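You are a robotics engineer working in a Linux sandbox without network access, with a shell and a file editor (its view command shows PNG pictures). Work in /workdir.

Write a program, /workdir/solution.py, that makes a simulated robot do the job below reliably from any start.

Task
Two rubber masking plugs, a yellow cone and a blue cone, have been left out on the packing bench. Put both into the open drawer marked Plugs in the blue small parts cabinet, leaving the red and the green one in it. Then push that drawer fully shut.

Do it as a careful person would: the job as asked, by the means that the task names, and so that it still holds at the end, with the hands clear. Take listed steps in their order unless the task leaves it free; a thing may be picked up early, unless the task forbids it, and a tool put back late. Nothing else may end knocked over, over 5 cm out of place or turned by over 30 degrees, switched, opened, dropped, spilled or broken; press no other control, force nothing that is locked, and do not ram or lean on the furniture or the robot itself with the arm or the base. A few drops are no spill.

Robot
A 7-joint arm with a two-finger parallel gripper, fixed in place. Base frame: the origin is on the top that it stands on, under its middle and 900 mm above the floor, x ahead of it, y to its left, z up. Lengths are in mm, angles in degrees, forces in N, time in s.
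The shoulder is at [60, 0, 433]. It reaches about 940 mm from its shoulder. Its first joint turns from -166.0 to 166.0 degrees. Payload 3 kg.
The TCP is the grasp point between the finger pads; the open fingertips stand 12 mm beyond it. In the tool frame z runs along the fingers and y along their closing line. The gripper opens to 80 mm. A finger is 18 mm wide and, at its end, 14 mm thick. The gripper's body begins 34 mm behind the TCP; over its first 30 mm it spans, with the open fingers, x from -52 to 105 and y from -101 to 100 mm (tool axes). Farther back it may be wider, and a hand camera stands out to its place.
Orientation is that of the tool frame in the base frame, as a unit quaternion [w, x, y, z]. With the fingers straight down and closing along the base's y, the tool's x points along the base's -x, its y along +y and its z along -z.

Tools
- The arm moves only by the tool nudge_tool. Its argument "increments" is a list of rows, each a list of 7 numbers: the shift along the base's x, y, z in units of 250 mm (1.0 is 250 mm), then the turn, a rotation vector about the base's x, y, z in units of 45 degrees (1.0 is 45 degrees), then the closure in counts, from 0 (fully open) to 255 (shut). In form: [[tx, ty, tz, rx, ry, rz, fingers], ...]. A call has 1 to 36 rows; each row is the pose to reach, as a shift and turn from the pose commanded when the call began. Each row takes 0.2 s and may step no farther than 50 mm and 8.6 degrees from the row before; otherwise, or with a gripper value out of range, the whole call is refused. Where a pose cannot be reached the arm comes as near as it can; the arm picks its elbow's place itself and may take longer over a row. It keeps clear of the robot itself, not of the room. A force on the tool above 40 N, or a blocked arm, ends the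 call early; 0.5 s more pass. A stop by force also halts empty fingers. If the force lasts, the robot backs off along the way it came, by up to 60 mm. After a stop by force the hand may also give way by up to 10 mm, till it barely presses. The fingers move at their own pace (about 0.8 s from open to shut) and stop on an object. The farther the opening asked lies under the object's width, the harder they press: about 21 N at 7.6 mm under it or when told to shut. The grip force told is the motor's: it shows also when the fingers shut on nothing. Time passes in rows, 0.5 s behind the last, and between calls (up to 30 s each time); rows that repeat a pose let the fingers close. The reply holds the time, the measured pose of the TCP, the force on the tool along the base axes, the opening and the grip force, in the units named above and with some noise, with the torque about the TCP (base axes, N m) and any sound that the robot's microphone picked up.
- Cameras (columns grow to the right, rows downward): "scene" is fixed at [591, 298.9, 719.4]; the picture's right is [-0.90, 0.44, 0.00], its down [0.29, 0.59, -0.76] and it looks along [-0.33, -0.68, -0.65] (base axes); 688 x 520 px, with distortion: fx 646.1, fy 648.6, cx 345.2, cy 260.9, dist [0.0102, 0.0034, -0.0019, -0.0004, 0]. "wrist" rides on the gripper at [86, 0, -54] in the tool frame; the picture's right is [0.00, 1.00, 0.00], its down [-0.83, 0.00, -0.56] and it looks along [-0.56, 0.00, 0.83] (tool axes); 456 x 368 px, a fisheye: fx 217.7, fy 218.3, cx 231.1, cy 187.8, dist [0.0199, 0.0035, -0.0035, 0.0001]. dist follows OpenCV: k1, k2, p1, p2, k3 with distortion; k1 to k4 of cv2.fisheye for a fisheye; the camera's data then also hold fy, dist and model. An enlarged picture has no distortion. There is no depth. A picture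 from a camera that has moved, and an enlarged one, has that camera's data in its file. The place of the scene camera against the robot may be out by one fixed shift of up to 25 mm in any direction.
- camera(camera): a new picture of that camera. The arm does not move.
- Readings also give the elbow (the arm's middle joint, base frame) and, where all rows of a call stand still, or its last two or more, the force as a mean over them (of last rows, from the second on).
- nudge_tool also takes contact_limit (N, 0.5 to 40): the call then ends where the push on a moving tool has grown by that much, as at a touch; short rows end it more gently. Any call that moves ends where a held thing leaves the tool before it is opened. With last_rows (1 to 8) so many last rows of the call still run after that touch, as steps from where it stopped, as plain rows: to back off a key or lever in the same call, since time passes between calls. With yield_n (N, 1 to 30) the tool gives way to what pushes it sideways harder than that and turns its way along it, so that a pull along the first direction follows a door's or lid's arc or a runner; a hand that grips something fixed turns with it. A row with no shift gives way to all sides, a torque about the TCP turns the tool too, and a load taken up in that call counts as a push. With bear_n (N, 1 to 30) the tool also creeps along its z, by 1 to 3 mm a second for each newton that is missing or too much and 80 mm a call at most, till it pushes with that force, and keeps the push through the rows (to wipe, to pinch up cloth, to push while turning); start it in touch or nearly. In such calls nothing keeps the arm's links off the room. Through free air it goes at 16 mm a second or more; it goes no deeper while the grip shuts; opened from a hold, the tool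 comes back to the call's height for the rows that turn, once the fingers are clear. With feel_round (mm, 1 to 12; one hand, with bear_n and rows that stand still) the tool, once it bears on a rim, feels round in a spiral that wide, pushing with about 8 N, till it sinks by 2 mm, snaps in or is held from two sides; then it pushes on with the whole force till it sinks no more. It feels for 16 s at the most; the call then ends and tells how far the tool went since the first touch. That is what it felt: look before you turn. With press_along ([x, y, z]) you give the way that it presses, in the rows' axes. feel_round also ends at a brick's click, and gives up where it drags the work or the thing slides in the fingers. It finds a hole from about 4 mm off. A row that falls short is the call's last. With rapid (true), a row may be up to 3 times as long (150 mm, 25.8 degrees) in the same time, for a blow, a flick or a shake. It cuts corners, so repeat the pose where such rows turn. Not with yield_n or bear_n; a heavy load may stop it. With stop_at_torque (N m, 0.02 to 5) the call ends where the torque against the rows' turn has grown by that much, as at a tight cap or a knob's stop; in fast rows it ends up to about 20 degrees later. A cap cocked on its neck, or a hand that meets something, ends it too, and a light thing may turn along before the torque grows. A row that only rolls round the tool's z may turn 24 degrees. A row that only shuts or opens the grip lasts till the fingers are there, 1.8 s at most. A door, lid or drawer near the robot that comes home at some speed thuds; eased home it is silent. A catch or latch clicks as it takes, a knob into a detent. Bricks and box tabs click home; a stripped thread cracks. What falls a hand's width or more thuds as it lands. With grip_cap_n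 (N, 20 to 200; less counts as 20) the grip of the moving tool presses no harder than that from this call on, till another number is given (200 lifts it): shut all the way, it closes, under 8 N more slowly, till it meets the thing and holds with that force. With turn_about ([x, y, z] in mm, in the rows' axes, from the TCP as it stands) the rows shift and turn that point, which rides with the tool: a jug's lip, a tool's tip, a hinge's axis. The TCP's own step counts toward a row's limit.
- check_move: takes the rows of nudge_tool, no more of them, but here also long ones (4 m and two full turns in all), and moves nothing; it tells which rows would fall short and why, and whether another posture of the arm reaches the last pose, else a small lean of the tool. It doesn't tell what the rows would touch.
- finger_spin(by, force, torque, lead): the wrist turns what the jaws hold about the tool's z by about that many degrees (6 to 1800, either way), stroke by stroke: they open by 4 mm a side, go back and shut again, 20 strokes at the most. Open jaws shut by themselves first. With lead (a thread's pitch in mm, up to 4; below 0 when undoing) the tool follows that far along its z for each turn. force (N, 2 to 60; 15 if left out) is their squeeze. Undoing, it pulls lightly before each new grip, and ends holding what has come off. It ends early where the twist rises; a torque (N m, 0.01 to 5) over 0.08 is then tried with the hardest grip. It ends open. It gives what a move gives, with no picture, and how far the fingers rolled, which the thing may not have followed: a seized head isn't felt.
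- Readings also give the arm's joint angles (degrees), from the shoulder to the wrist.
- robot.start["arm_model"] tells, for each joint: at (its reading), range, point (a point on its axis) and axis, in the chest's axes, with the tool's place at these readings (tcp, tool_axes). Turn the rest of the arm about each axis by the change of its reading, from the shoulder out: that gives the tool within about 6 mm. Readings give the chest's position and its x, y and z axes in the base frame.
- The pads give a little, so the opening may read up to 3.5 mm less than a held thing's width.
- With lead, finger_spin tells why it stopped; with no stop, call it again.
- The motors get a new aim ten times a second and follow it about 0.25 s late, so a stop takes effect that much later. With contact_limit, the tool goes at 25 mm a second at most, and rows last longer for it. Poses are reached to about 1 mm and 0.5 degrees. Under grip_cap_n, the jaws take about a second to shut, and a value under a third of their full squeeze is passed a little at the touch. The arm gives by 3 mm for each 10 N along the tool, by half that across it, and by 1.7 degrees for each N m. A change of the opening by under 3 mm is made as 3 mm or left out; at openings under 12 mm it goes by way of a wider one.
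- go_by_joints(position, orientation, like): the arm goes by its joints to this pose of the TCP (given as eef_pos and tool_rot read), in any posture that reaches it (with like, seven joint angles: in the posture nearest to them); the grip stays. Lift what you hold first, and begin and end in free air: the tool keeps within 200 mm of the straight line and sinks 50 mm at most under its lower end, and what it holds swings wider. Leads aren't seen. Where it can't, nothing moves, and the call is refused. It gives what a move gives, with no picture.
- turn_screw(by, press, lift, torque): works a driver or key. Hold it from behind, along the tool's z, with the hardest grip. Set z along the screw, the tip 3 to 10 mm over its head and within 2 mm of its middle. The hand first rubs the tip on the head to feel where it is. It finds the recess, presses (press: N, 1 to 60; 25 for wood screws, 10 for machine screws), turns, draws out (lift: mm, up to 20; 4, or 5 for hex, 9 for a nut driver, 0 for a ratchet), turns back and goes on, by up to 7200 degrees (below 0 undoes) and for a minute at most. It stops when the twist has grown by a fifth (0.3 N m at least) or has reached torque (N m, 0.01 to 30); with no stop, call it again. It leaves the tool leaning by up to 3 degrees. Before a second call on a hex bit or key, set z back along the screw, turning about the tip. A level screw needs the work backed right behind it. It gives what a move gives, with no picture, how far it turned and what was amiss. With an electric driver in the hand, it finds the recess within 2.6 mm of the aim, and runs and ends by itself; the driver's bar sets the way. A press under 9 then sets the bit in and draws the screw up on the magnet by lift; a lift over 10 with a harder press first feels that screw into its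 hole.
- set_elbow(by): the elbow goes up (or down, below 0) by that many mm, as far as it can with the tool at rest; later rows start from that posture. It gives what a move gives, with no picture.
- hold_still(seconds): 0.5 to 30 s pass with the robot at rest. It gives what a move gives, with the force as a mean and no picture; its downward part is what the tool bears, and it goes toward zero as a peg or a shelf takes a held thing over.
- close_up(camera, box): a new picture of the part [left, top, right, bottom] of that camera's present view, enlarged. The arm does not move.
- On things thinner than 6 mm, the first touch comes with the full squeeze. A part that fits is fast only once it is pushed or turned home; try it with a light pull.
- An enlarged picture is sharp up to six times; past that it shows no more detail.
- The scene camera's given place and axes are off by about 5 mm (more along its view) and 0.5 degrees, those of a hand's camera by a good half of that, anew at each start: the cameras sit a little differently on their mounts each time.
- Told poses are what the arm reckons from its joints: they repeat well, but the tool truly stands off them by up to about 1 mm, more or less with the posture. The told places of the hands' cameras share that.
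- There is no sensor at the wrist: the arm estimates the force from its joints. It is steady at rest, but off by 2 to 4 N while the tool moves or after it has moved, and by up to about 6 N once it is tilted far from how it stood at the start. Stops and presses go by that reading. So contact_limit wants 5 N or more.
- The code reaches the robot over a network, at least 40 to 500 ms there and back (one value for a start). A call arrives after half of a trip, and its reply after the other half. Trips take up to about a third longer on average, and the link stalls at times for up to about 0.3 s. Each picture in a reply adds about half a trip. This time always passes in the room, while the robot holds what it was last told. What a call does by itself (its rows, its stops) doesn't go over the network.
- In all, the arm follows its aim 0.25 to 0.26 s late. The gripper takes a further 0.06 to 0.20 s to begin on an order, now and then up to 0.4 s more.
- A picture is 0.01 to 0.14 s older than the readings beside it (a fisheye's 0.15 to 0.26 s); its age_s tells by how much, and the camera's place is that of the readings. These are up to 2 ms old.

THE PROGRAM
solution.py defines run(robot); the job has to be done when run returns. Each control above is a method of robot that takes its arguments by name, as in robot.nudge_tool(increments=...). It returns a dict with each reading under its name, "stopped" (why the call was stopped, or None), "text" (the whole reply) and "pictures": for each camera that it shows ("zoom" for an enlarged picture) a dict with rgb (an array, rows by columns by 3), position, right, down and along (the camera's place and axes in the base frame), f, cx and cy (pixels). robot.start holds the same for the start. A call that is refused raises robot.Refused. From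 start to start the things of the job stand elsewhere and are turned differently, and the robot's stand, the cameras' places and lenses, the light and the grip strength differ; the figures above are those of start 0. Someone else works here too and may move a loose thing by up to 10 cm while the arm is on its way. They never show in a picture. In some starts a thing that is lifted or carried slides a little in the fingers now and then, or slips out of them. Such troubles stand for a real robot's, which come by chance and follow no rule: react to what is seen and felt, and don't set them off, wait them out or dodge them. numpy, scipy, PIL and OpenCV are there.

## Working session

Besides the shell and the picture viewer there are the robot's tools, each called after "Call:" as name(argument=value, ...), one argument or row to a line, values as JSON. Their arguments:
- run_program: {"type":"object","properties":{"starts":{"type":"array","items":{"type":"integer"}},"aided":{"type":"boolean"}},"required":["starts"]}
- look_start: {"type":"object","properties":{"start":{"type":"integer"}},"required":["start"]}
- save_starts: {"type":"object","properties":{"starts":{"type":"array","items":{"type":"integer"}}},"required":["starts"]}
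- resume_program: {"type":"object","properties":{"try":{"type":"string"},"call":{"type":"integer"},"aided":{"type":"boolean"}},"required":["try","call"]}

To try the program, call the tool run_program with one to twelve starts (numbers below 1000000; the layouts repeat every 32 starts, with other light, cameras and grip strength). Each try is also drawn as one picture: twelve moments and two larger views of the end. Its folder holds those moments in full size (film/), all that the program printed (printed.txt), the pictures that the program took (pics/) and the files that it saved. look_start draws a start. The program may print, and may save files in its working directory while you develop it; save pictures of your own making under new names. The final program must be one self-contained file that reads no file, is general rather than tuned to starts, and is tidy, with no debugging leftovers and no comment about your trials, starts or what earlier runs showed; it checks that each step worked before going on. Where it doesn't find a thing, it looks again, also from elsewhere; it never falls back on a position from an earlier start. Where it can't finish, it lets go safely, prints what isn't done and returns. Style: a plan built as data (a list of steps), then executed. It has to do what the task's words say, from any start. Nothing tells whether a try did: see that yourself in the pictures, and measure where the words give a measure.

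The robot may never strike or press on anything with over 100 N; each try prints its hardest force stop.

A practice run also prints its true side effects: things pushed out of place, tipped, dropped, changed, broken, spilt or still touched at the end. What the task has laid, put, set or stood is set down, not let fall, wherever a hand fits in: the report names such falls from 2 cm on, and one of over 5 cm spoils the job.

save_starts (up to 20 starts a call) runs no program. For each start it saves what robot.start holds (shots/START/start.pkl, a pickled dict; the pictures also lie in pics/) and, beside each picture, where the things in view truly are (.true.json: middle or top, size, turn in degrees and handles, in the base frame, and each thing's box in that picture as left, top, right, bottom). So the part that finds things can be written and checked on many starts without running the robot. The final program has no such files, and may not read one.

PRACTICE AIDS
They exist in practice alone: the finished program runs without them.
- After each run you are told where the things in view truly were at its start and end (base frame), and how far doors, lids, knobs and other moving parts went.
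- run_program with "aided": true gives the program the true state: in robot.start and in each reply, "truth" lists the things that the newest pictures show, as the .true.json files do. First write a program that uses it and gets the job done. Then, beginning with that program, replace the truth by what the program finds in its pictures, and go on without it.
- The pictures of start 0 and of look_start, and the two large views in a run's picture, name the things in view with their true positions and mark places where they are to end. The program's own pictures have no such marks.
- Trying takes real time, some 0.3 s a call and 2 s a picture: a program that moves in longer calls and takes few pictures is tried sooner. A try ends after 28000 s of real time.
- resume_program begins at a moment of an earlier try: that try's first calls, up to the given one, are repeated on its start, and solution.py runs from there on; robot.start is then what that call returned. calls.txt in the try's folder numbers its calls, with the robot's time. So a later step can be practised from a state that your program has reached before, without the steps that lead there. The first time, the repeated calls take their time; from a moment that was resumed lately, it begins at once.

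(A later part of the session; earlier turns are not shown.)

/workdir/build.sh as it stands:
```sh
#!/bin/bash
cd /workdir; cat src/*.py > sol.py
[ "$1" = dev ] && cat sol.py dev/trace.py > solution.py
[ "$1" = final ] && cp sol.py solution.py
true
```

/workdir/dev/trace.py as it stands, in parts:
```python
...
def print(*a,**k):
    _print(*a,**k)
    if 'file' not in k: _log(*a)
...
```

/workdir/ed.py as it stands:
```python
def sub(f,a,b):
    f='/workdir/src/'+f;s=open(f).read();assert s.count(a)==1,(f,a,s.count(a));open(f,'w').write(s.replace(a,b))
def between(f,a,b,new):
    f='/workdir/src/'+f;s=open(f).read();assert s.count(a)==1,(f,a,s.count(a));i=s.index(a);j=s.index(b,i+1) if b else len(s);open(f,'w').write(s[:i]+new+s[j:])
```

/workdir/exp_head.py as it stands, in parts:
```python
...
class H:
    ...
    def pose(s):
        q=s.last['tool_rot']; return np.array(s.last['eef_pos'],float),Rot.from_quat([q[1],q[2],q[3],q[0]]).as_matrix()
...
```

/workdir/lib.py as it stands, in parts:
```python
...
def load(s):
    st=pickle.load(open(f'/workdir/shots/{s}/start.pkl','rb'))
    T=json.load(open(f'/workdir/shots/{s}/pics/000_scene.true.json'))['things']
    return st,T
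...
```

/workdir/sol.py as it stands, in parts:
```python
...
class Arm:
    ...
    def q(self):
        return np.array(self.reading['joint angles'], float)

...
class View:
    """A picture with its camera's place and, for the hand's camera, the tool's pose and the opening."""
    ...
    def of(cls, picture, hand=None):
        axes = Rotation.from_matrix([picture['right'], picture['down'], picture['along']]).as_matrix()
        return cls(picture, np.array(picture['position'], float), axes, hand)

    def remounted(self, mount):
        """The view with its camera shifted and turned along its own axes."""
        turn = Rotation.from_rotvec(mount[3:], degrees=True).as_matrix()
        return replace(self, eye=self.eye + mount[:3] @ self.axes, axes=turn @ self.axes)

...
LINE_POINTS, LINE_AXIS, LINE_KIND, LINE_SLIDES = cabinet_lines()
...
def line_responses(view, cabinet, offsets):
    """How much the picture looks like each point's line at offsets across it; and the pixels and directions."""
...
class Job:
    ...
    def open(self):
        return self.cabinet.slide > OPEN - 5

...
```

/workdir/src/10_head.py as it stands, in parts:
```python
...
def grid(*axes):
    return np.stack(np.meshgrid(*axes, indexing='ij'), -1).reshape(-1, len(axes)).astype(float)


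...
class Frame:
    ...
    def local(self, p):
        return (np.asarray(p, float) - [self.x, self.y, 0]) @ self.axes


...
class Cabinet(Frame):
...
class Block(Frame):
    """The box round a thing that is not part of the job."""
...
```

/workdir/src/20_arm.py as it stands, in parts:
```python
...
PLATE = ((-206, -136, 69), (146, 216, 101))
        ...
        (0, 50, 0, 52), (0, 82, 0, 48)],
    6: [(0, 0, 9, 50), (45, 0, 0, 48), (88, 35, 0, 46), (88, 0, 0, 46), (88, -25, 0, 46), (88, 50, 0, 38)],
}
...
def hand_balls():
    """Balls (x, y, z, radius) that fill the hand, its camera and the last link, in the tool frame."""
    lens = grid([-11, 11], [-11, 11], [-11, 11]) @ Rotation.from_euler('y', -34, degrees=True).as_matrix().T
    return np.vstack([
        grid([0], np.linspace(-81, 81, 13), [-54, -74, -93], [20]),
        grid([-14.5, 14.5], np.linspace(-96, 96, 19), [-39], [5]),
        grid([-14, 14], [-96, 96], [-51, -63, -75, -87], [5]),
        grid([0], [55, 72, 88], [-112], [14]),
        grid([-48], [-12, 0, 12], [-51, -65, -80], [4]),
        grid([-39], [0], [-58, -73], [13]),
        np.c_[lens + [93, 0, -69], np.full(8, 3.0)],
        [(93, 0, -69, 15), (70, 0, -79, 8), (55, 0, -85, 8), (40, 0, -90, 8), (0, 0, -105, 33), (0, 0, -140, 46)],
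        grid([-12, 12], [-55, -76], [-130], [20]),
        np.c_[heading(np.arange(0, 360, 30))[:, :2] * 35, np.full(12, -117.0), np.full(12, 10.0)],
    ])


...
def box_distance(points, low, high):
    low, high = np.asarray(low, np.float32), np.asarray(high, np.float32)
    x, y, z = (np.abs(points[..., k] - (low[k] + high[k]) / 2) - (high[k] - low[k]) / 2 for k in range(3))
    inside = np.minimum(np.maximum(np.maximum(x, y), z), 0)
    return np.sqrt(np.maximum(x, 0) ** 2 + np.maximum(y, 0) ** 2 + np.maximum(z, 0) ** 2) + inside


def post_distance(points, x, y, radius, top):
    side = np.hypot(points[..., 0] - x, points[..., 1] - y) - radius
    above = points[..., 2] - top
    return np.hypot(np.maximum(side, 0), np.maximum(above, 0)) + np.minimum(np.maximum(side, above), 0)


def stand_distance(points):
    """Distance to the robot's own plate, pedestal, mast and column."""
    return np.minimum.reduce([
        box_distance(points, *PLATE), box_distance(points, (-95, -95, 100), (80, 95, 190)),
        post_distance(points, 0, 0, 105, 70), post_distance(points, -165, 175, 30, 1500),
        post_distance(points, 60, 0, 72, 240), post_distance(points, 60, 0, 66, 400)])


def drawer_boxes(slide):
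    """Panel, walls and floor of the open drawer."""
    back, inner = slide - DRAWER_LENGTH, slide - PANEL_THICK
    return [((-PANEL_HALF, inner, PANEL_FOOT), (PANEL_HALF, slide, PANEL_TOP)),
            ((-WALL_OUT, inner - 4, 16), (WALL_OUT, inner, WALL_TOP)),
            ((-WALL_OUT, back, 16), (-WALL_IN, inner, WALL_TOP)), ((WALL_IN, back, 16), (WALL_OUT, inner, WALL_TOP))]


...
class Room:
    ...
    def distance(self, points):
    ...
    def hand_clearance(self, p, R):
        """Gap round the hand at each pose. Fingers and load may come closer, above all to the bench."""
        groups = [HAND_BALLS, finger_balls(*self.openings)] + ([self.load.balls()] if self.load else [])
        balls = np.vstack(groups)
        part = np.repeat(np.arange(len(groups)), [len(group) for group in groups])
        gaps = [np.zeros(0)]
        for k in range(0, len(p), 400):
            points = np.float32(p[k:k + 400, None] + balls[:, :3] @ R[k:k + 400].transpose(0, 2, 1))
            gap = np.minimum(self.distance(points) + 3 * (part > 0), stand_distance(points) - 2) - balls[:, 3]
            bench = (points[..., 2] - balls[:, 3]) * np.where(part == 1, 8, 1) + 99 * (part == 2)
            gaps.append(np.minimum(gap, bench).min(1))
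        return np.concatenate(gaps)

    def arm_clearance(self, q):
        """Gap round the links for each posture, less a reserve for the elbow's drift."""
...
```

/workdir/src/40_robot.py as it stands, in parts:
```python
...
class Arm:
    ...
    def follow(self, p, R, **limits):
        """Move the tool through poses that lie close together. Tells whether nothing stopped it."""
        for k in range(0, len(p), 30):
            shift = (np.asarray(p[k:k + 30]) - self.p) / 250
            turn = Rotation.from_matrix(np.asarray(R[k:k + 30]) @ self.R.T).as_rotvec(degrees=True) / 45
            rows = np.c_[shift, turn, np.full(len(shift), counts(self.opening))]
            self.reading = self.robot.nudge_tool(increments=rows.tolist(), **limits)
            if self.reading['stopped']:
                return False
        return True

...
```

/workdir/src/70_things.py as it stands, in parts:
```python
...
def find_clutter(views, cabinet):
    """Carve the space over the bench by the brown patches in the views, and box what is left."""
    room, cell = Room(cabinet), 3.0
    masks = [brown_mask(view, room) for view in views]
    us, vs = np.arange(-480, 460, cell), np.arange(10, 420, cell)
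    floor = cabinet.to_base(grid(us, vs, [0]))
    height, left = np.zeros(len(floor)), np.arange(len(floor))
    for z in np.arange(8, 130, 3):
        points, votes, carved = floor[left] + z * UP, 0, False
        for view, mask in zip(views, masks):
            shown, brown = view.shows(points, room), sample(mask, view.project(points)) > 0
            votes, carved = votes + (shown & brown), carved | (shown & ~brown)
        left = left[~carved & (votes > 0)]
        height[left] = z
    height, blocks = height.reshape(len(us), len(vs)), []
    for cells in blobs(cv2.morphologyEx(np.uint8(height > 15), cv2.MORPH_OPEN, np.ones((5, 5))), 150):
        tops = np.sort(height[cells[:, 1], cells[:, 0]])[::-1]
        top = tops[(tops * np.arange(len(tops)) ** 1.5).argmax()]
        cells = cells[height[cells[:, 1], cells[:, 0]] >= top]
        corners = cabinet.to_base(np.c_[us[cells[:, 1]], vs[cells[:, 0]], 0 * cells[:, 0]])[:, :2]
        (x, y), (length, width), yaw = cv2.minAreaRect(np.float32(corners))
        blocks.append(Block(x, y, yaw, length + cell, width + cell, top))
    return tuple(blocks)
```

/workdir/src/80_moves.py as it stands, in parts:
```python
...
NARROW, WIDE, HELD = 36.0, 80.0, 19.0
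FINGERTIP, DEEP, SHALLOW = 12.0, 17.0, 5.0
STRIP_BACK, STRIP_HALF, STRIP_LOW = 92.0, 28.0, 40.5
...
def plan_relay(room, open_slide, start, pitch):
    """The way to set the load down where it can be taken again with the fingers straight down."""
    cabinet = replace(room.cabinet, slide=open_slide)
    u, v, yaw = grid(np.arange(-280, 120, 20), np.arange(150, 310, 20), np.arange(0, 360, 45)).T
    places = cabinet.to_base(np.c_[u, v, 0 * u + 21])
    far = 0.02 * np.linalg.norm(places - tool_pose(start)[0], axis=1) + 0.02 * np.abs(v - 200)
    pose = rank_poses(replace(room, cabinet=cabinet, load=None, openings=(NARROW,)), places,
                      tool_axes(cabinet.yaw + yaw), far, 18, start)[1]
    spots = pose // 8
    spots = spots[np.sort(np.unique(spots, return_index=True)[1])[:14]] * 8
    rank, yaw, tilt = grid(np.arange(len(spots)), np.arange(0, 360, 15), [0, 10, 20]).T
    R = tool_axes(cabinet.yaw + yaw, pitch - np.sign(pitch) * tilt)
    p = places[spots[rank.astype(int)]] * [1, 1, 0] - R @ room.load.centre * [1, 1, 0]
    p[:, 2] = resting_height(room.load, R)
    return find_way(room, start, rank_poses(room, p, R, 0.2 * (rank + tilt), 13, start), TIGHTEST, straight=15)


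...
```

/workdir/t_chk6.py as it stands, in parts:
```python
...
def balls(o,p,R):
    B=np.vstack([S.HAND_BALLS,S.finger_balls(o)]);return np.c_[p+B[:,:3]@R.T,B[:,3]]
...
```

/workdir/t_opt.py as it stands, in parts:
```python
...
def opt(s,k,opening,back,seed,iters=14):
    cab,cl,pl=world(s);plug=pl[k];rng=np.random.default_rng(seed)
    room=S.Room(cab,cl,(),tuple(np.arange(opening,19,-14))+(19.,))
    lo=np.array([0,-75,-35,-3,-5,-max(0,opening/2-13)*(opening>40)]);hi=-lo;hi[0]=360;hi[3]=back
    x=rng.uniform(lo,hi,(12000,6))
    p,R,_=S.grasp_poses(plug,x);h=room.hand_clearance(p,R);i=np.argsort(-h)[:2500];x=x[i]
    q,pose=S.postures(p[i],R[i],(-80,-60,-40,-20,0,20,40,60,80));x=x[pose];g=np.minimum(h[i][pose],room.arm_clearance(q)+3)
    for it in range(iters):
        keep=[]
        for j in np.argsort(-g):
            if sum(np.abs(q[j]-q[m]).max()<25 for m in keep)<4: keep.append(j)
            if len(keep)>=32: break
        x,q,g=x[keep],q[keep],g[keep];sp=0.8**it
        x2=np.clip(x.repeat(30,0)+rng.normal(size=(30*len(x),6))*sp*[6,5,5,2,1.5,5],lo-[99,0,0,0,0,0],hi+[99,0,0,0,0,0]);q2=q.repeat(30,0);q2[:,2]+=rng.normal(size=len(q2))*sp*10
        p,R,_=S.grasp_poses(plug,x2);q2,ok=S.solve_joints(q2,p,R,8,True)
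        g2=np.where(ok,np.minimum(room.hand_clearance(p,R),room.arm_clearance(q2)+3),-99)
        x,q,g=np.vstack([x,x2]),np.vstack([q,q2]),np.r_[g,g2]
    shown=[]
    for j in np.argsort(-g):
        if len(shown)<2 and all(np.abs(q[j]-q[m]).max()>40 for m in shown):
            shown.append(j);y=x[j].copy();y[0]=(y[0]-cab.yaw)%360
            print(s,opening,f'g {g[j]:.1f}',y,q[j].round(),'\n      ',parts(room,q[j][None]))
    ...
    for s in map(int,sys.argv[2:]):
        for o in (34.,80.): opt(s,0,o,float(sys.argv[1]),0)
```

```bash
cd /workdir; python - <<'E'
from ed import *
between('20_arm.py','def stand_distance','def drawer_boxes','''def stand_distance(points):
    """Distance to the robot's own plate, pedestal and mast, and to the space that it keeps free round its column."""
    column = np.linalg.norm(points - np.clip(points, *COLUMN_AXIS), axis=-1) - 97
    return np.minimum.reduce([box_distance(points, *PLATE), box_distance(points, (-95, -95, 100), (80, 95, 190)),
                              post_distance(points, 0, 0, 105, 70), post_distance(points, -165, 175, 30, 1500),
                              post_distance(points, 60, 0, 72, 240), column]) - 3


''')
sub('20_arm.py',"TOOL = ","COLUMN_AXIS = np.float32([(60, 0, 170), (60, 0, 350)])\nTOOL = ")
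sub('20_arm.py',"stand_distance(points) - 2)","stand_distance(points))")
sub('20_arm.py',"grid([-48], [-12, 0, 12]","grid([-49], [-12, 0, 12]")
E
./build.sh; python - <<'E'
s=open('/workdir/t_opt.py').read()
s=s.replace("lo=np.array([0,-75,-35,-3,-5,-max(0,opening/2-13)*(opening>40)]);hi=-lo;hi[0]=360;hi[3]=back","lo=np.array([0,-80,-45,back,-7]);hi=-lo;hi[0]=360;hi[3]=17")
s=s.replace("(12000,6)","(25000,5)").replace("6))*sp*[6,5,5,2,1.5,5],lo-[99,0,0,0,0,0],hi+[99,0,0,0,0,0])","5))*sp*[6,5,5,2,1.5],lo-[99,0,0,0,0],hi+[99,0,0,0,0])").replace("(34.,80.)","(32.,)").replace("room.arm_clearance(q)+3","room.arm_clearance(q)").replace("room.arm_clearance(q2)+3","room.arm_clearance(q2)").replace("len(shown)<2 and all(np.abs(q[j]-q[m]).max()>40","len(shown)<3 and all(np.abs((x[j]-x[m])[:3]).max()>15")
open('/workdir/t_opt.py','w').write(s)
E
python t_opt.py 5 3 6 > v/o1.txt & python t_opt.py 5 19 0 > v/o2.txt; wait; cat v/o1.txt v/o2.txt
```

```text
3 32.0 g -1.5 [ 89.5 -17.5  16.8   5.    1.4] [ 80.  40.  -8. 161.  86.  16. -18.] 
       arm out 1.4#21 stand 49.1#19 own 174.6 | hand room 8.1@[ -30.  -18. -117.] stand -1.5@[ 96.  11. -54.]
3 32.0 g -4.8 [118.2 -63.3  43.6   7.    6.4] [107.  59. -27. 140.  25.  64. -10.] 
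       arm out -2.7#22 stand 30.9#23 own 276.5 | hand room -4.2@[ -12.  -76. -130.] stand -4.8@[  0.  27. -93.]
6 32.0 g 9.5 [158.2 -48.2  20.    5.   -7. ] [ 30.  60. -29. 155.  44.  33. -37.] 
       arm out 50.1#18 stand 59.5#19 own 222.4 | hand room 9.6@[  12.  -76. -130.] stand 9.5@[ 14.   0. -39.]
6 32.0 g 6.4 [179.  -45.2  12.9  11.3  -6.8] [-65.  46.  18. 155. -85.  55.  40.] 
       arm out 10.8#12 stand 14.7#18 own 112.5 | hand room 6.4@[-14.  96. -87.] stand 6.4@[  0.  40. -54.]
19 32.0 g 3.1 [172.1 -63.2 -26.4   5.    7. ] [102.  83. -45. 143.  74. 103. -60.] 
       arm out 6.6#21 stand 111.3#15 own 270.8 | hand room 3.1@[-14.  85. -39.] stand 3.2@[ 14.  96. -39.]
19 32.0 g -1.0 [ 98.1 -47.5  28.9   5.   -6.3] [ 86.  66. -39. 151.  77.  78. -19.] 
       arm out 1.9#24 stand 92.7#19 own 241.7 | hand room -1.0@[ 14.  96. -39.] stand -0.6@[ 14. -96. -39.]
0 32.0 g 20.9 [197.9 -47.6 -17.3   5.    2.9] [ -2.  42. -12. 159.   1.  30. -26.] 
       arm out 91.9#21 stand 65.8#17 own 191.1 | hand room 57.6@[ 14. -96. -39.] stand 20.9@[ 96.  11. -54.]
0 32.0 g 16.0 [187.9 -57.1  -2.2   5.1   6.4] [ 29.  50. -23. 155.  25.  41. -32.] 
       arm out 86.5#23 stand 81.2#19 own 224.3 | hand room 66.4@[-14. -96. -39.] stand 16.0@[ 96.  11. -54.]
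```

```bash
cd /workdir; python - <<'E'
from ed import *
sub('20_arm.py',"6: [(0, 0, 9, 50), (45, 0, 0, 48), (88, 35, 0, 46), (88, 0, 0, 46), (88, -25, 0, 46), (88, 50, 0, 38)]","6: [(0, 0, 9, 50), (45, 0, 0, 47), (88, 35, 0, 45), (88, 0, 0, 45), (88, -25, 0, 45), (88, 50, 0, 38)]")
sub('20_arm.py',"""            gap = np.minimum(self.distance(points) + 3 * (part > 0), stand_distance(points)) - balls[:, 3]
""","""            stand = stand_distance(points) - balls[:, 3]
            gap = np.minimum(self.distance(points) - balls[:, 3] + 3 * (part > 0), np.minimum(2.5 * stand, stand + 4))
""")
sub('20_arm.py','"""Gap round the hand at each pose. Fingers and load may come closer, above all to the bench."""','"""Gap round the hand at each pose. It counts for more at the fingers and at the stand, which is well known."""')
sub('80_moves.py',"12.0, 17.0, 5.0","12.0, 17.0, 3.5")
sub('80_moves.py',"np.arange(-280, 120, 20)","np.arange(-280, 60, 20)")
sub('70_things.py',"        blocks.append(Block(x, y, yaw, length + cell, width + cell, top))","        blocks.append(Block(x, y, yaw, length - cell, width - cell, max(top, 0.4 * max(length, width))))")
sub('40_robot.py',"""            if self.reading['stopped']:
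                return False
""","""            if self.reading['stopped'] or 'out of reach' in self.reading['text']:
                return False
""")
E
./build.sh; cat > t_sl.py <<'E'
import pickle,numpy as np,sol as S,sys,cv2
from dataclasses import replace
np.set_printoptions(precision=1,suppress=True,linewidth=200)
front=S.LINE_SLIDES&(S.LINE_POINTS[:,1]>-5);sl=np.arange(0,153,2.)
kinds=[front&(S.LINE_KIND==S.RIM),front&(S.LINE_KIND==S.STEP)&(S.LINE_AXIS==0),front&(S.LINE_KIND==S.STEP)&(S.LINE_AXIS==2),front&(S.LINE_KIND==S.BAR)]
for r in sys.argv[1:]:
    d=pickle.load(open(f'runs/{r}/shots.pkl','rb'));cab=S.Cabinet(*d['cab'],0.)
    n=0
    for k,sh in enumerate(d['shots']):
        if np.linalg.norm(cab.local(sh['hand'][0])-[-20,200,190])>8: continue
        n+=1
        if n>5 and k<len(d['shots'])-1: continue
        v=S.View.of(sh['pic'],sh['hand']).remounted(d['mount'])
        Rr=np.array([np.clip(S.line_responses(v,replace(cab,slide=s),np.arange(-.5,.6,.5))[0].max(1),0,.15) for s in sl])/.15
        M=np.array([Rr[:,m].mean(1) for m in kinds]).T;t=M.sum(1);i=t.argmax();j=np.where(abs(sl-sl[i])>14,t,0).argmax()
        print(r,k,sl[i],M[i],'| 2nd',sl[j],M[j])
E
python t_sl.py 014_start29 014_start27 013_start7 013_start2 013_start4
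```

```text
014_start29 1 130.0 [0.4 0.8 0.6 0.9] | 2nd 42.0 [0.1 0.9 0.3 0.7]
014_start29 5 68.0 [0.5 0.9 0.5 1. ] | 2nd 0.0 [0.  0.4 0.6 0.3]
014_start29 6 68.0 [0.5 0.9 0.5 1. ] | 2nd 0.0 [0.  0.4 0.6 0.2]
014_start29 12 130.0 [0.2 0.7 0.6 0.9] | 2nd 46.0 [0.1 0.8 0.3 0.6]
014_start29 13 130.0 [0.2 0.7 0.6 0.9] | 2nd 46.0 [0.  0.9 0.3 0.6]
014_start29 41 2.0 [0.1 1.  1.  0.8] | 2nd 18.0 [0.  0.6 0.7 0.7]
014_start27 1 128.0 [0.2 0.8 0.6 0.8] | 2nd 40.0 [0.1 0.9 0.4 0.7]
014_start27 5 128.0 [0.6 0.8 0.7 0.9] | 2nd 44.0 [0.  1.  0.3 0.7]
014_start27 19 10.0 [0.4 1.  1.  0.7] | 2nd 30.0 [0.1 0.4 0.5 0.4]
013_start7 1 130.0 [0.6 0.8 1.  0.8] | 2nd 44.0 [0.  0.9 0.3 0.7]
013_start7 11 8.0 [0.5 1.  1.  0.8] | 2nd 24.0 [0.  0.6 0.6 0.4]
013_start7 12 8.0 [0.4 1.  1.  0.7] | 2nd 24.0 [0.  0.5 0.6 0.4]
013_start2 1 130.0 [0.2 0.9 0.6 0.9] | 2nd 58.0 [0.  1.  0.2 0.6]
013_start2 11 8.0 [0.3 1.  1.  0.8] | 2nd 24.0 [0.  0.6 0.6 0.4]
013_start4 1 130.0 [0.5 0.8 1.  0.8] | 2nd 40.0 [0.  0.9 0.5 0.6]
013_start4 11 2.0 [0.4 1.  1.  0.7] | 2nd 18.0 [0.  0.4 0.9 0.7]
013_start4 12 10.0 [0.4 1.  1.  0.8] | 2nd 30.0 [0.1 0.5 0.4 0.4]
```

```bash
cd /workdir; ls; cat build.sh; wc -l src/*.py; cat src/10_head.py src/20_arm.py src/30_plan.py
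```

```text
arm.py
build.sh
chk2.pkl
dev
ed.py
exp_head.py
fitdims.py
lg.sh
lib.py
mont.py
nul.py
pics
runs
shots
shots.py
sol.py
solution.py
src
start0
summ.py
summ2.py
t_all.py
t_chk.py
t_chk2.py
t_chk3.py
t_chk4.py
t_chk5.py
t_chk6.py
t_chk7.py
t_col.py
t_grasp.py
t_grasp2.py
t_opt.py
t_perc.py
t_plan.py
t_shut.py
t_sl.py
t_spot.py
top.py
v
#!/bin/bash
cd /workdir; cat src/*.py > sol.py
[ "$1" = dev ] && cat sol.py dev/trace.py > solution.py
[ "$1" = final ] && cp sol.py solution.py
true
  114 src/10_head.py
  204 src/20_arm.py
  126 src/30_plan.py
  104 src/40_robot.py
   98 src/50_view.py
  140 src/60_cabinet.py
  127 src/70_things.py
  152 src/80_moves.py
  335 src/90_job.py
 1400 total
"""Put the yellow and the blue masking plug into the open Plugs drawer and shut it.

Lengths are in mm, angles in degrees. The cabinet frame has its origin on the bench under the middle of the
Plugs drawer, in the plane of the shut fronts: u runs along the fronts, v out of them, z up.
"""
from contextlib import suppress
from dataclasses import dataclass, replace
from functools import cached_property

import cv2
import numpy as np
from scipy.ndimage import map_coordinates
from scipy.optimize import least_squares
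from scipy.sparse.csgraph import dijkstra
from scipy.spatial.transform import Rotation

# Shapes of the cabinet and of the plugs.
COLUMN, ROW, CABINET_TOP, CABINET_DEPTH = 163.0, 86.0, 362.0, 200.0
PANEL_HALF, PANEL_FOOT, PANEL_TOP, PANEL_THICK = 80.0, 14.0, 92.0, 4.0
WALL_IN, WALL_OUT, WALL_TOP = 54.5, 58.5, 72.0
DRAWER_FLOOR, DRAWER_LENGTH, DRAWER_TRAVEL = 21.0, 185.0, 152.0
BAR_OUT, BAR_Z, BAR_HALF, BAR_RADIUS = 32.0, 39.0, 35.0, 5.0
PLUG_HEIGHT, PLUG_FOOT, PLUG_TIP = 26.0, 11.0, 8.0
UP = np.array([0.0, 0.0, 1.0])
RANDOM = np.random.default_rng(0)


class Unfinished(Exception):
    """A part of the job cannot be done."""


class Setback(Exception):
    """An attempt went wrong; the step can be tried again."""


def unit(v):
    v = np.asarray(v, float)
    return v / np.maximum(np.linalg.norm(v, axis=-1, keepdims=True), 1e-9)


def heading(degrees):
    a = np.radians(degrees)
    return np.stack([np.cos(a), np.sin(a), np.zeros_like(a)], -1)


def tool_axes(yaw, pitch=0.0, roll=0.0):
    """Fingers down with the camera toward yaw; pitch leans the hand to the camera's side, roll across it."""
    yaw, pitch, roll = np.broadcast_arrays(yaw, pitch, roll)
    angles = np.stack([yaw, pitch, roll + 180.0], -1)
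    return Rotation.from_euler('ZYX', angles.reshape(-1, 3), degrees=True).as_matrix().reshape(yaw.shape + (3, 3))


def grid(*axes):
    return np.stack(np.meshgrid(*axes, indexing='ij'), -1).reshape(-1, len(axes)).astype(float)


@dataclass(frozen=True)
class Frame:
    """A place on the bench and a turn about the vertical."""
    x: float
    y: float
    yaw: float

    @cached_property
    def axes(self):
        return np.array([heading(self.yaw), heading(self.yaw + 90), UP]).T

    def to_base(self, p):
        return np.asarray(p, float) @ self.axes.T + [self.x, self.y, 0]

    def local(self, p):
        return (np.asarray(p, float) - [self.x, self.y, 0]) @ self.axes


@dataclass(frozen=True)
class Cabinet(Frame):
    slide: float

    def holds(self, p):
        u, v, _ = self.local(p)
        return abs(u) < WALL_IN and self.slide - DRAWER_LENGTH < v < self.slide - PANEL_THICK


@dataclass(frozen=True)
class Block(Frame):
    """The box round a thing that is not part of the job."""
    length: float
    width: float
    top: float

    @property
    def box(self):
        return (-self.length / 2, -self.width / 2, -50), (self.length / 2, self.width / 2, self.top)


@dataclass(frozen=True)
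class Plug:
    """The middle of a plug and the direction from its foot to its tip."""
    centre: np.ndarray
    axis: np.ndarray

    @property
    def lying(self):
        return abs(self.axis[2]) < 0.7

    def rims(self):
        a = unit(np.cross(self.axis, [0.6, 0.64, 0.48]))
        ring = heading(np.arange(0, 360, 15))[:, :2] @ np.array([a, np.cross(self.axis, a)])
        half = self.axis * PLUG_HEIGHT / 2
        return self.centre + np.vstack([ring * PLUG_FOOT - half, ring * PLUG_TIP + half])

    def balls(self):
        return np.array([[*(self.centre + self.axis * t), r] for t, r in ((-5, 11.0), (0, 10.0), (6, 9.5))])


# ---------------------------------------------------------------- the arm and what it can run into

LINKS = [(0, 333, 0), (0, 0, -90), (0, 316, 90), (82.5, 0, 90), (-82.5, 384, -90), (0, 0, 90), (88, 0, 90)]
JOINT_SIGN = np.array([1, 1, 1, -1, 1, -1, 1.0])
JOINT_ZERO = np.array([0, 0, 0, 0, 0, 180, 45.0])
JOINT_LOW = np.array([-155, -90, -120, 30, -140, -22, -195.0])
JOINT_HIGH = np.array([155, 90, 120, 168, 140, 120, 106.0])
MOUNT = np.array([60.0, 0.0, 100.0])
PLATE = ((-206, -136, 69), (146, 216, 101))
COLUMN_AXIS = np.float32([(60, 0, 170), (60, 0, 350)])
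TOOL = np.array([[-.70711, -.70711, 0, 0], [.70711, -.70711, 0, 0], [0, 0, 1, 207], [0, 0, 0, 1]])
LINK_BALLS = {
    2: [(0, 0, 30, 58), (0, 0, 75, 55), (0, -120, 0, 58), (0, -170, 0, 58)],
    3: [(0, 0, -60, 55), (0, 0, -100, 60), (82, 58, 0, 54), (82, 20, 0, 55)],
    4: [(0, 0, 20, 55), (0, 0, 58, 54), (-82, 95, 0, 58), (-82, 60, 0, 55)],
    5: [(0, 0, -220, 58), (0, 45, -180, 45), (0, 75, -140, 32), (0, 85, -100, 30), (0, 92, -60, 32),
        (0, 50, 0, 52), (0, 82, 0, 48)],
    6: [(0, 0, 9, 50), (45, 0, 0, 47), (88, 35, 0, 45), (88, 0, 0, 45), (88, -25, 0, 45), (88, 50, 0, 38)],
}
UPPER_ARM, FOREARM = slice(0, 4), slice(12, None)


def hand_balls():
    """Balls (x, y, z, radius) that fill the hand, its camera and the last link, in the tool frame."""
    lens = grid([-11, 11], [-11, 11], [-11, 11]) @ Rotation.from_euler('y', -34, degrees=True).as_matrix().T
    return np.vstack([
        grid([0], np.linspace(-81, 81, 13), [-54, -74, -93], [20]),
        grid([-14.5, 14.5], np.linspace(-96, 96, 19), [-39], [5]),
        grid([-14, 14], [-96, 96], [-51, -63, -75, -87], [5]),
        grid([0], [55, 72, 88], [-112], [14]),
        grid([-49], [-12, 0, 12], [-51, -65, -80], [4]),
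        grid([-39], [0], [-58, -73], [13]),
        np.c_[lens + [93, 0, -69], np.full(8, 3.0)],
        [(93, 0, -69, 15), (70, 0, -79, 8), (55, 0, -85, 8), (40, 0, -90, 8), (0, 0, -105, 33), (0, 0, -140, 46)],
        grid([-12, 12], [-55, -76], [-130], [20]),
        np.c_[heading(np.arange(0, 360, 30))[:, :2] * 35, np.full(12, -117.0), np.full(12, 10.0)],
    ])


HAND_BALLS = hand_balls()
FINGER_BALLS = np.vstack([grid([-6.5, 6.5], [2.5, 11.5], [9.5, 3, -3], [2.5]), grid([0], [7], [5], [7]),
                          grid([-5, 5], [14], [-10], [5]), grid([-5, 5], [17.5], [-17], [5]),
                          grid([-5, 5], [19.5], [-24, -30], [5.5])])


def finger_balls(*openings):
    one = np.vstack([FINGER_BALLS + [0, opening / 2, 0, 0] for opening in openings])
    return np.vstack([one, one * [1, -1, 1, 1]])


def link_frames(q):
    """Frames of the seven links and of the tool, for joint readings of shape (n, 7)."""
    t = np.radians(np.atleast_2d(q) * JOINT_SIGN + JOINT_ZERO)
    frame = np.eye(4)
    frame[:3, 3] = MOUNT
    frames = []
    for (a, d, twist), c, s in zip(LINKS, np.cos(t).T, np.sin(t).T):
        ca, sa = np.cos(np.radians(twist)), np.sin(np.radians(twist))
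        step = np.zeros((len(t), 4, 4))
        step[:, 0, 0], step[:, 0, 1], step[:, 0, 3], step[:, 3, 3] = c, -s, a, 1
        step[:, 1, 0], step[:, 1, 1], step[:, 1, 2], step[:, 1, 3] = s * ca, c * ca, -sa, -d * sa
        step[:, 2, 0], step[:, 2, 1], step[:, 2, 2], step[:, 2, 3] = s * sa, c * sa, ca, d * ca
        frame = frame @ step
        frames.append(frame)
    return np.stack(frames + [frame @ TOOL], 1)


def tool_pose(q):
    tool = link_frames(q)[:, 7]
    return tool[:, :3, 3], tool[:, :3, :3]


def solve_joints(q, p, R, rounds, keep_third=False):
    """Least joint motion from q to the poses p, R. Returns the joints and whether they reach in range."""
    q = np.array(q, float)
    for left in range(rounds, -1, -1):
        frames = link_frames(q)
        tool = frames[:, 7]
        turn = Rotation.from_matrix(R @ tool[:, :3, :3].transpose(0, 2, 1)).as_rotvec()
        error = np.c_[(p - tool[:, :3, 3]) / 400, turn]
        if not left:
            break
        axis = frames[:, :7, :3, 2] * JOINT_SIGN[:, None]
        jacobian = np.concatenate([np.cross(axis, tool[:, None, :3, 3] - frames[:, :7, :3, 3]) / 400, axis], 2)
        if keep_third:
            jacobian[:, 2] = 0
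        gram = jacobian.transpose(0, 2, 1) @ jacobian + 1e-4 * np.eye(6)
        step = np.degrees(jacobian @ np.linalg.solve(gram, error[..., None]))[..., 0]
        q += step / np.maximum(1, np.abs(step).max(1, keepdims=True) / 25)
    if keep_third:
        q[:, 6] = (q[:, 6] + 225) % 360 - 225
    return q, (np.abs(error).max(1) < 2e-3) & (joint_room(q) > 0)


def joint_room(q):
    return np.minimum(q - JOINT_LOW, JOINT_HIGH - q).min(-1)


def postures(p, R, elbows=(-65, -45, -25, -10, 0, 10, 25, 45, 65)):
    """Joint angles that reach each pose, for several places of the elbow, and the pose that each belongs to."""
    pose, third = grid(np.arange(len(p)), elbows).T
    pose = pose.astype(int)
    wrist = p[pose] - 207 * R[pose, :, 2] - MOUNT
    bearing = np.degrees(np.arctan2(wrist[:, 1], wrist[:, 0]))
    q = np.tile([0, 20, 0, 140, 0, 35, 0.0], (len(pose), 1))
    q[:, 0], q[:, 2] = bearing - third, third
    q[:, 6] = (bearing - np.degrees(np.arctan2(-R[pose, 0, 1], R[pose, 1, 1])) + 225) % 360 - 225
    q, ok = solve_joints(q, p[pose], R[pose], 22, keep_third=True)
    return q[ok], pose[ok]


def box_distance(points, low, high):
    low, high = np.asarray(low, np.float32), np.asarray(high, np.float32)
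    x, y, z = (np.abs(points[..., k] - (low[k] + high[k]) / 2) - (high[k] - low[k]) / 2 for k in range(3))
    inside = np.minimum(np.maximum(np.maximum(x, y), z), 0)
    return np.sqrt(np.maximum(x, 0) ** 2 + np.maximum(y, 0) ** 2 + np.maximum(z, 0) ** 2) + inside


def post_distance(points, x, y, radius, top):
    side = np.hypot(points[..., 0] - x, points[..., 1] - y) - radius
    above = points[..., 2] - top
    return np.hypot(np.maximum(side, 0), np.maximum(above, 0)) + np.minimum(np.maximum(side, above), 0)


def stand_distance(points):
    """Distance to the robot's own plate, pedestal and mast, and to the space that it keeps free round its column."""
    column = np.linalg.norm(points - np.clip(points, *COLUMN_AXIS), axis=-1) - 97
    return np.minimum.reduce([box_distance(points, *PLATE), box_distance(points, (-95, -95, 100), (80, 95, 190)),
                              post_distance(points, 0, 0, 105, 70), post_distance(points, -165, 175, 30, 1500),
                              post_distance(points, 60, 0, 72, 240), column]) - 3


def drawer_boxes(slide):
    """Panel, walls and floor of the open drawer."""
    back, inner = slide - DRAWER_LENGTH, slide - PANEL_THICK
    return [((-PANEL_HALF, inner, PANEL_FOOT), (PANEL_HALF, slide, PANEL_TOP)),
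            ((-WALL_OUT, inner - 4, 16), (WALL_OUT, inner, WALL_TOP)),
            ((-WALL_OUT, back, 16), (-WALL_IN, inner, WALL_TOP)), ((WALL_IN, back, 16), (WALL_OUT, inner, WALL_TOP))]


def handle_boxes(slide):
    low, high, end = BAR_Z - BAR_RADIUS, BAR_Z + BAR_RADIUS, BAR_HALF + BAR_RADIUS
    bar = slide + BAR_OUT
    return [((-end + 4, bar - BAR_RADIUS, low), (end - 4, bar + BAR_RADIUS, high)),
            ((-end, slide, low), (BAR_RADIUS - BAR_HALF, bar, high)),
            ((BAR_HALF - BAR_RADIUS, slide, low), (end, bar, high))]


@dataclass(frozen=True)
class Room:
    """What the arm has to stay clear of, with the openings that its fingers take and the plug that they hold."""
    cabinet: Cabinet
    clutter: tuple = ()
    plugs: tuple = ()
    openings: tuple = (80.0,)
    load: Plug = None
    handle: bool = True

    def distance(self, points):
        points = np.asarray(points, np.float32)
        slide = self.cabinet.slide
        local = self.cabinet.local(points).astype(np.float32)
        boxes = [((-900, -CABINET_DEPTH, 0), (900, 0, CABINET_TOP)), ((-900, -900, 0), (900, -CABINET_DEPTH, 2000))]
        boxes += drawer_boxes(slide) + (handle_boxes(slide) if self.handle else [])
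        parts = [box_distance(local, *box) for box in boxes]
        column = np.round(local[..., 0] / COLUMN)
        row = np.clip(np.round((local[..., 2] - BAR_Z) / ROW), column == 0, 3)
        nearest = local - np.stack([column * COLUMN, 0 * row, row * ROW + BAR_Z], -1)
        parts.append(box_distance(nearest, (-BAR_HALF, 0, 0), (BAR_HALF, BAR_OUT, 0)) - BAR_RADIUS)
        parts += [box_distance(np.float32(block.local(points)), *block.box) for block in self.clutter]
        for plug in self.plugs:
            parts += [np.linalg.norm(points - np.float32(b[:3]), axis=-1) - b[3] for b in plug.balls()]
        return np.minimum.reduce(parts)

    def hand_clearance(self, p, R):
        """Gap round the hand at each pose. It counts for more at the fingers and at the stand, which is well known."""
        groups = [HAND_BALLS, finger_balls(*self.openings)] + ([self.load.balls()] if self.load else [])
        balls = np.vstack(groups)
        part = np.repeat(np.arange(len(groups)), [len(group) for group in groups])
        gaps = [np.zeros(0)]
        for k in range(0, len(p), 400):
            points = np.float32(p[k:k + 400, None] + balls[:, :3] @ R[k:k + 400].transpose(0, 2, 1))
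            stand = stand_distance(points) - balls[:, 3]
            gap = np.minimum(self.distance(points) - balls[:, 3] + 3 * (part > 0), np.minimum(2.5 * stand, stand + 4))
            bench = (points[..., 2] - balls[:, 3]) * np.where(part == 1, 8, 1) + 99 * (part == 2)
            gaps.append(np.minimum(gap, bench).min(1))
        return np.concatenate(gaps)

    def arm_clearance(self, q):
        """Gap round the links for each posture, less a reserve for the elbow's drift."""
        frames = link_frames(q)
        radii = np.concatenate([np.array(b)[:, 3] for b in LINK_BALLS.values()])
        points = np.concatenate([frames[:, k - 1, None, :3, 3] + np.array(b)[:, :3] @ frames[:, k - 1, :3, :3].mT
                                 for k, b in LINK_BALLS.items()], 1)
        outer = (np.minimum(self.distance(points), points[..., 2]) - radii).min(1)
        wrist, wrist_radii = points[:, FOREARM], radii[FOREARM]
        stand = (stand_distance(wrist) - wrist_radii).min(1)
        apart = np.linalg.norm(wrist[:, 3:, None] - points[:, None, UPPER_ARM], axis=-1)
        own = (apart - wrist_radii[3:, None] - radii[UPPER_ARM]).min((1, 2))
        return 0.85 * np.minimum.reduce([outer, stand, own]) - 2.5

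    def clearance(self, q):
        return np.minimum(self.arm_clearance(q), self.hand_clearance(*tool_pose(q)))


# ---------------------------------------------------------------- finding ways for the arm

ROOMY, TRAVEL_GAP, TRAVEL_HEIGHT = 25.0, 18.0, 100.0


@dataclass(frozen=True)
class Way:
    """Postures to go through by the joints, then tool poses that lead on into a tight place."""
    room: Room
    route: np.ndarray
    p: np.ndarray
    R: np.ndarray
    gap: float
    merit: float
    choice: int


def way_out(room, q, straight=0.0):
    """Small steps from a tight posture to a roomy one, the first mm straight up. Gives postures and their gaps."""
    shifts = unit(np.vstack([UP, *(UP + lean * heading(room.cabinet.yaw + np.arange(0, 360, 45))
                                   for lean in (0.4, 1.2, 5))]))
    paths, cost, gaps = q[None, None], np.zeros(1), room.clearance(q[None])[:, None]
    for _ in range(60):
        p, R = tool_pose(paths[:, -1])
        if gaps[0, -1] >= ROOMY and p[0, 2] >= TRAVEL_HEIGHT:
            return paths[0], gaps[0]
        step = np.clip(gaps[0, -1] + 2, 5, 14)
        shift = np.vstack([shifts, shifts[RANDOM.integers(len(shifts), size=45)]])
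        turn = np.vstack([0 * shifts, unit(RANDOM.normal(size=(45, 3))) * step * 0.3])
        beam, move = grid(np.arange(len(p)), np.arange(1 if straight > 0 else len(shift))).astype(int).T
        straight -= step
        target = p[beam] + step * shift[move]
        q, ok = solve_joints(paths[beam, -1], target,
                             Rotation.from_rotvec(turn[move], degrees=True).as_matrix() @ R[beam], 3)
        gap = room.clearance(q)
        total = (cost[beam] + step * (3 * np.exp(-gap / 4) + 0.1 * (1 - shift[move, 2]))
                 + 0.4 * np.linalg.norm(turn[move], axis=1) + 2 * np.exp(-joint_room(q) / 3))
        keep = np.argsort(total - np.minimum(gap, ROOMY + 3) - 0.2 * target[:, 2])
        keep = keep[(ok & (gap > min(gaps[0, 0], 0) - 3))[keep]][:5]
        if not len(keep):
            break
        paths = np.concatenate([paths[beam[keep]], q[keep, None]], 1)
        cost, gaps = total[keep], np.c_[gaps[beam[keep]], gap[keep]]
    return paths[0], np.r_[gaps[0], -np.inf]


def waypoints(room):
    """Roomy postures over the bench."""
    u, v, z, yaw, pitch = RANDOM.uniform([-300, 150, 120, 0, -35], [100, 320, 460, 360, 35], (260, 5)).T
    q, _ = postures(room.cabinet.to_base(np.c_[u, v, z]), tool_axes(yaw, pitch), (-30, 0, 30))
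    return RANDOM.permutation(q[room.clearance(q) > ROOMY])[:300]


def joint_line_free(room, a, b):
    """Whether a move by the joints keeps its distance, its height and, with a load, stays over the bench."""
    q = np.linspace(a, b, 2 + int(np.abs(b - a).max() / 3))
    _, v, z = room.cabinet.local(tool_pose(q)[0]).T
    if z.min() < min(TRAVEL_HEIGHT, z[0], z[-1]) - 10 or (room.load and v.max() > max(330, v[0], v[-1])):
        return False
    gap = room.clearance(q)
    return gap.min() >= min(TRAVEL_GAP, gap[0] - 1, gap[-1] - 1)


def find_route(room, start, goal):
    """Postures that lead from start to goal by free joint moves, or None."""
    if joint_line_free(room, start, goal):
        return goal[None]
    nodes = np.vstack([start, goal, waypoints(room)])
    p = tool_pose(nodes)[0]
    length = (np.abs(nodes[:, None] - nodes).max(2) + 0.25 * np.linalg.norm(p[:, None] - p, axis=2) + 20)
    free = set()
    for _ in range(400):
        before = dijkstra(length, indices=1, return_predecessors=True)[1]
        if before[0] < 0:
            break
        chain = [0]
        while chain[-1] != 1:
            chain.append(before[chain[-1]])
        for a, b in zip(chain, chain[1:]):
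            if (a, b) not in free and not joint_line_free(room, nodes[a], nodes[b]):
                length[a, b] = length[b, a] = 0
                break
            free.add((a, b))
        else:
            return nodes[chain[1:]]
    return None


def gap_worth(gap, enough):
    """What a gap is worth: much while it is tight, little once it is enough."""
    return np.minimum(gap, enough) + 1.5 * np.minimum(gap - 6, 0) + 0.02 * np.minimum(gap, 40)


def posture_cost(q, near):
    return 0.02 * np.abs(q - near).max(1) + 4 * np.exp(-joint_room(q) / 6) + 0.02 * np.abs(q[:, 2])


def rank_poses(room, p, R, cost, enough, near, hand=True, most=350):
    """Postures for the most promising poses, best first. Also gives the pose, gap and merit of each."""
    hand = room.hand_clearance(p, R) if hand else np.full(len(p), enough)
    short = np.argsort(cost - gap_worth(hand, enough))[:most]
    q, pose = postures(p[short], R[short])
    pose = short[pose]
    gap = np.minimum(hand[pose], room.arm_clearance(q))
    merit = gap_worth(gap, enough) - cost[pose] - posture_cost(q, near)
    order = np.argsort(-merit)
    return q[order], pose[order], gap[order], merit[order]


def find_way(room, start, ranked, least, straight=0.0):
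    """The way to the best of the ranked postures that can be reached with a gap of least all along, or None."""
    tried, best = [], None
    for q, pose, gap, merit in zip(*ranked):
        if len(tried) >= 10 or (best and merit < best.merit + 1):
            break
        if gap < least or any(np.abs(q - other).max() < 12 for other in tried):
            continue
        tried.append(q)
        path, gaps = way_out(room, q, straight)
        merit -= max(0, gap_worth(min(gap, gaps[0]), 8) - gap_worth(gaps.min(), 99))
        route = find_route(room, start, path[-1]) if gaps.min() >= least else None
        if route is not None and not (best and best.merit > merit):
            best = Way(room, route, *tool_pose(path[::-1]), min(gap, gaps.min()), merit, pose)
    return best
```

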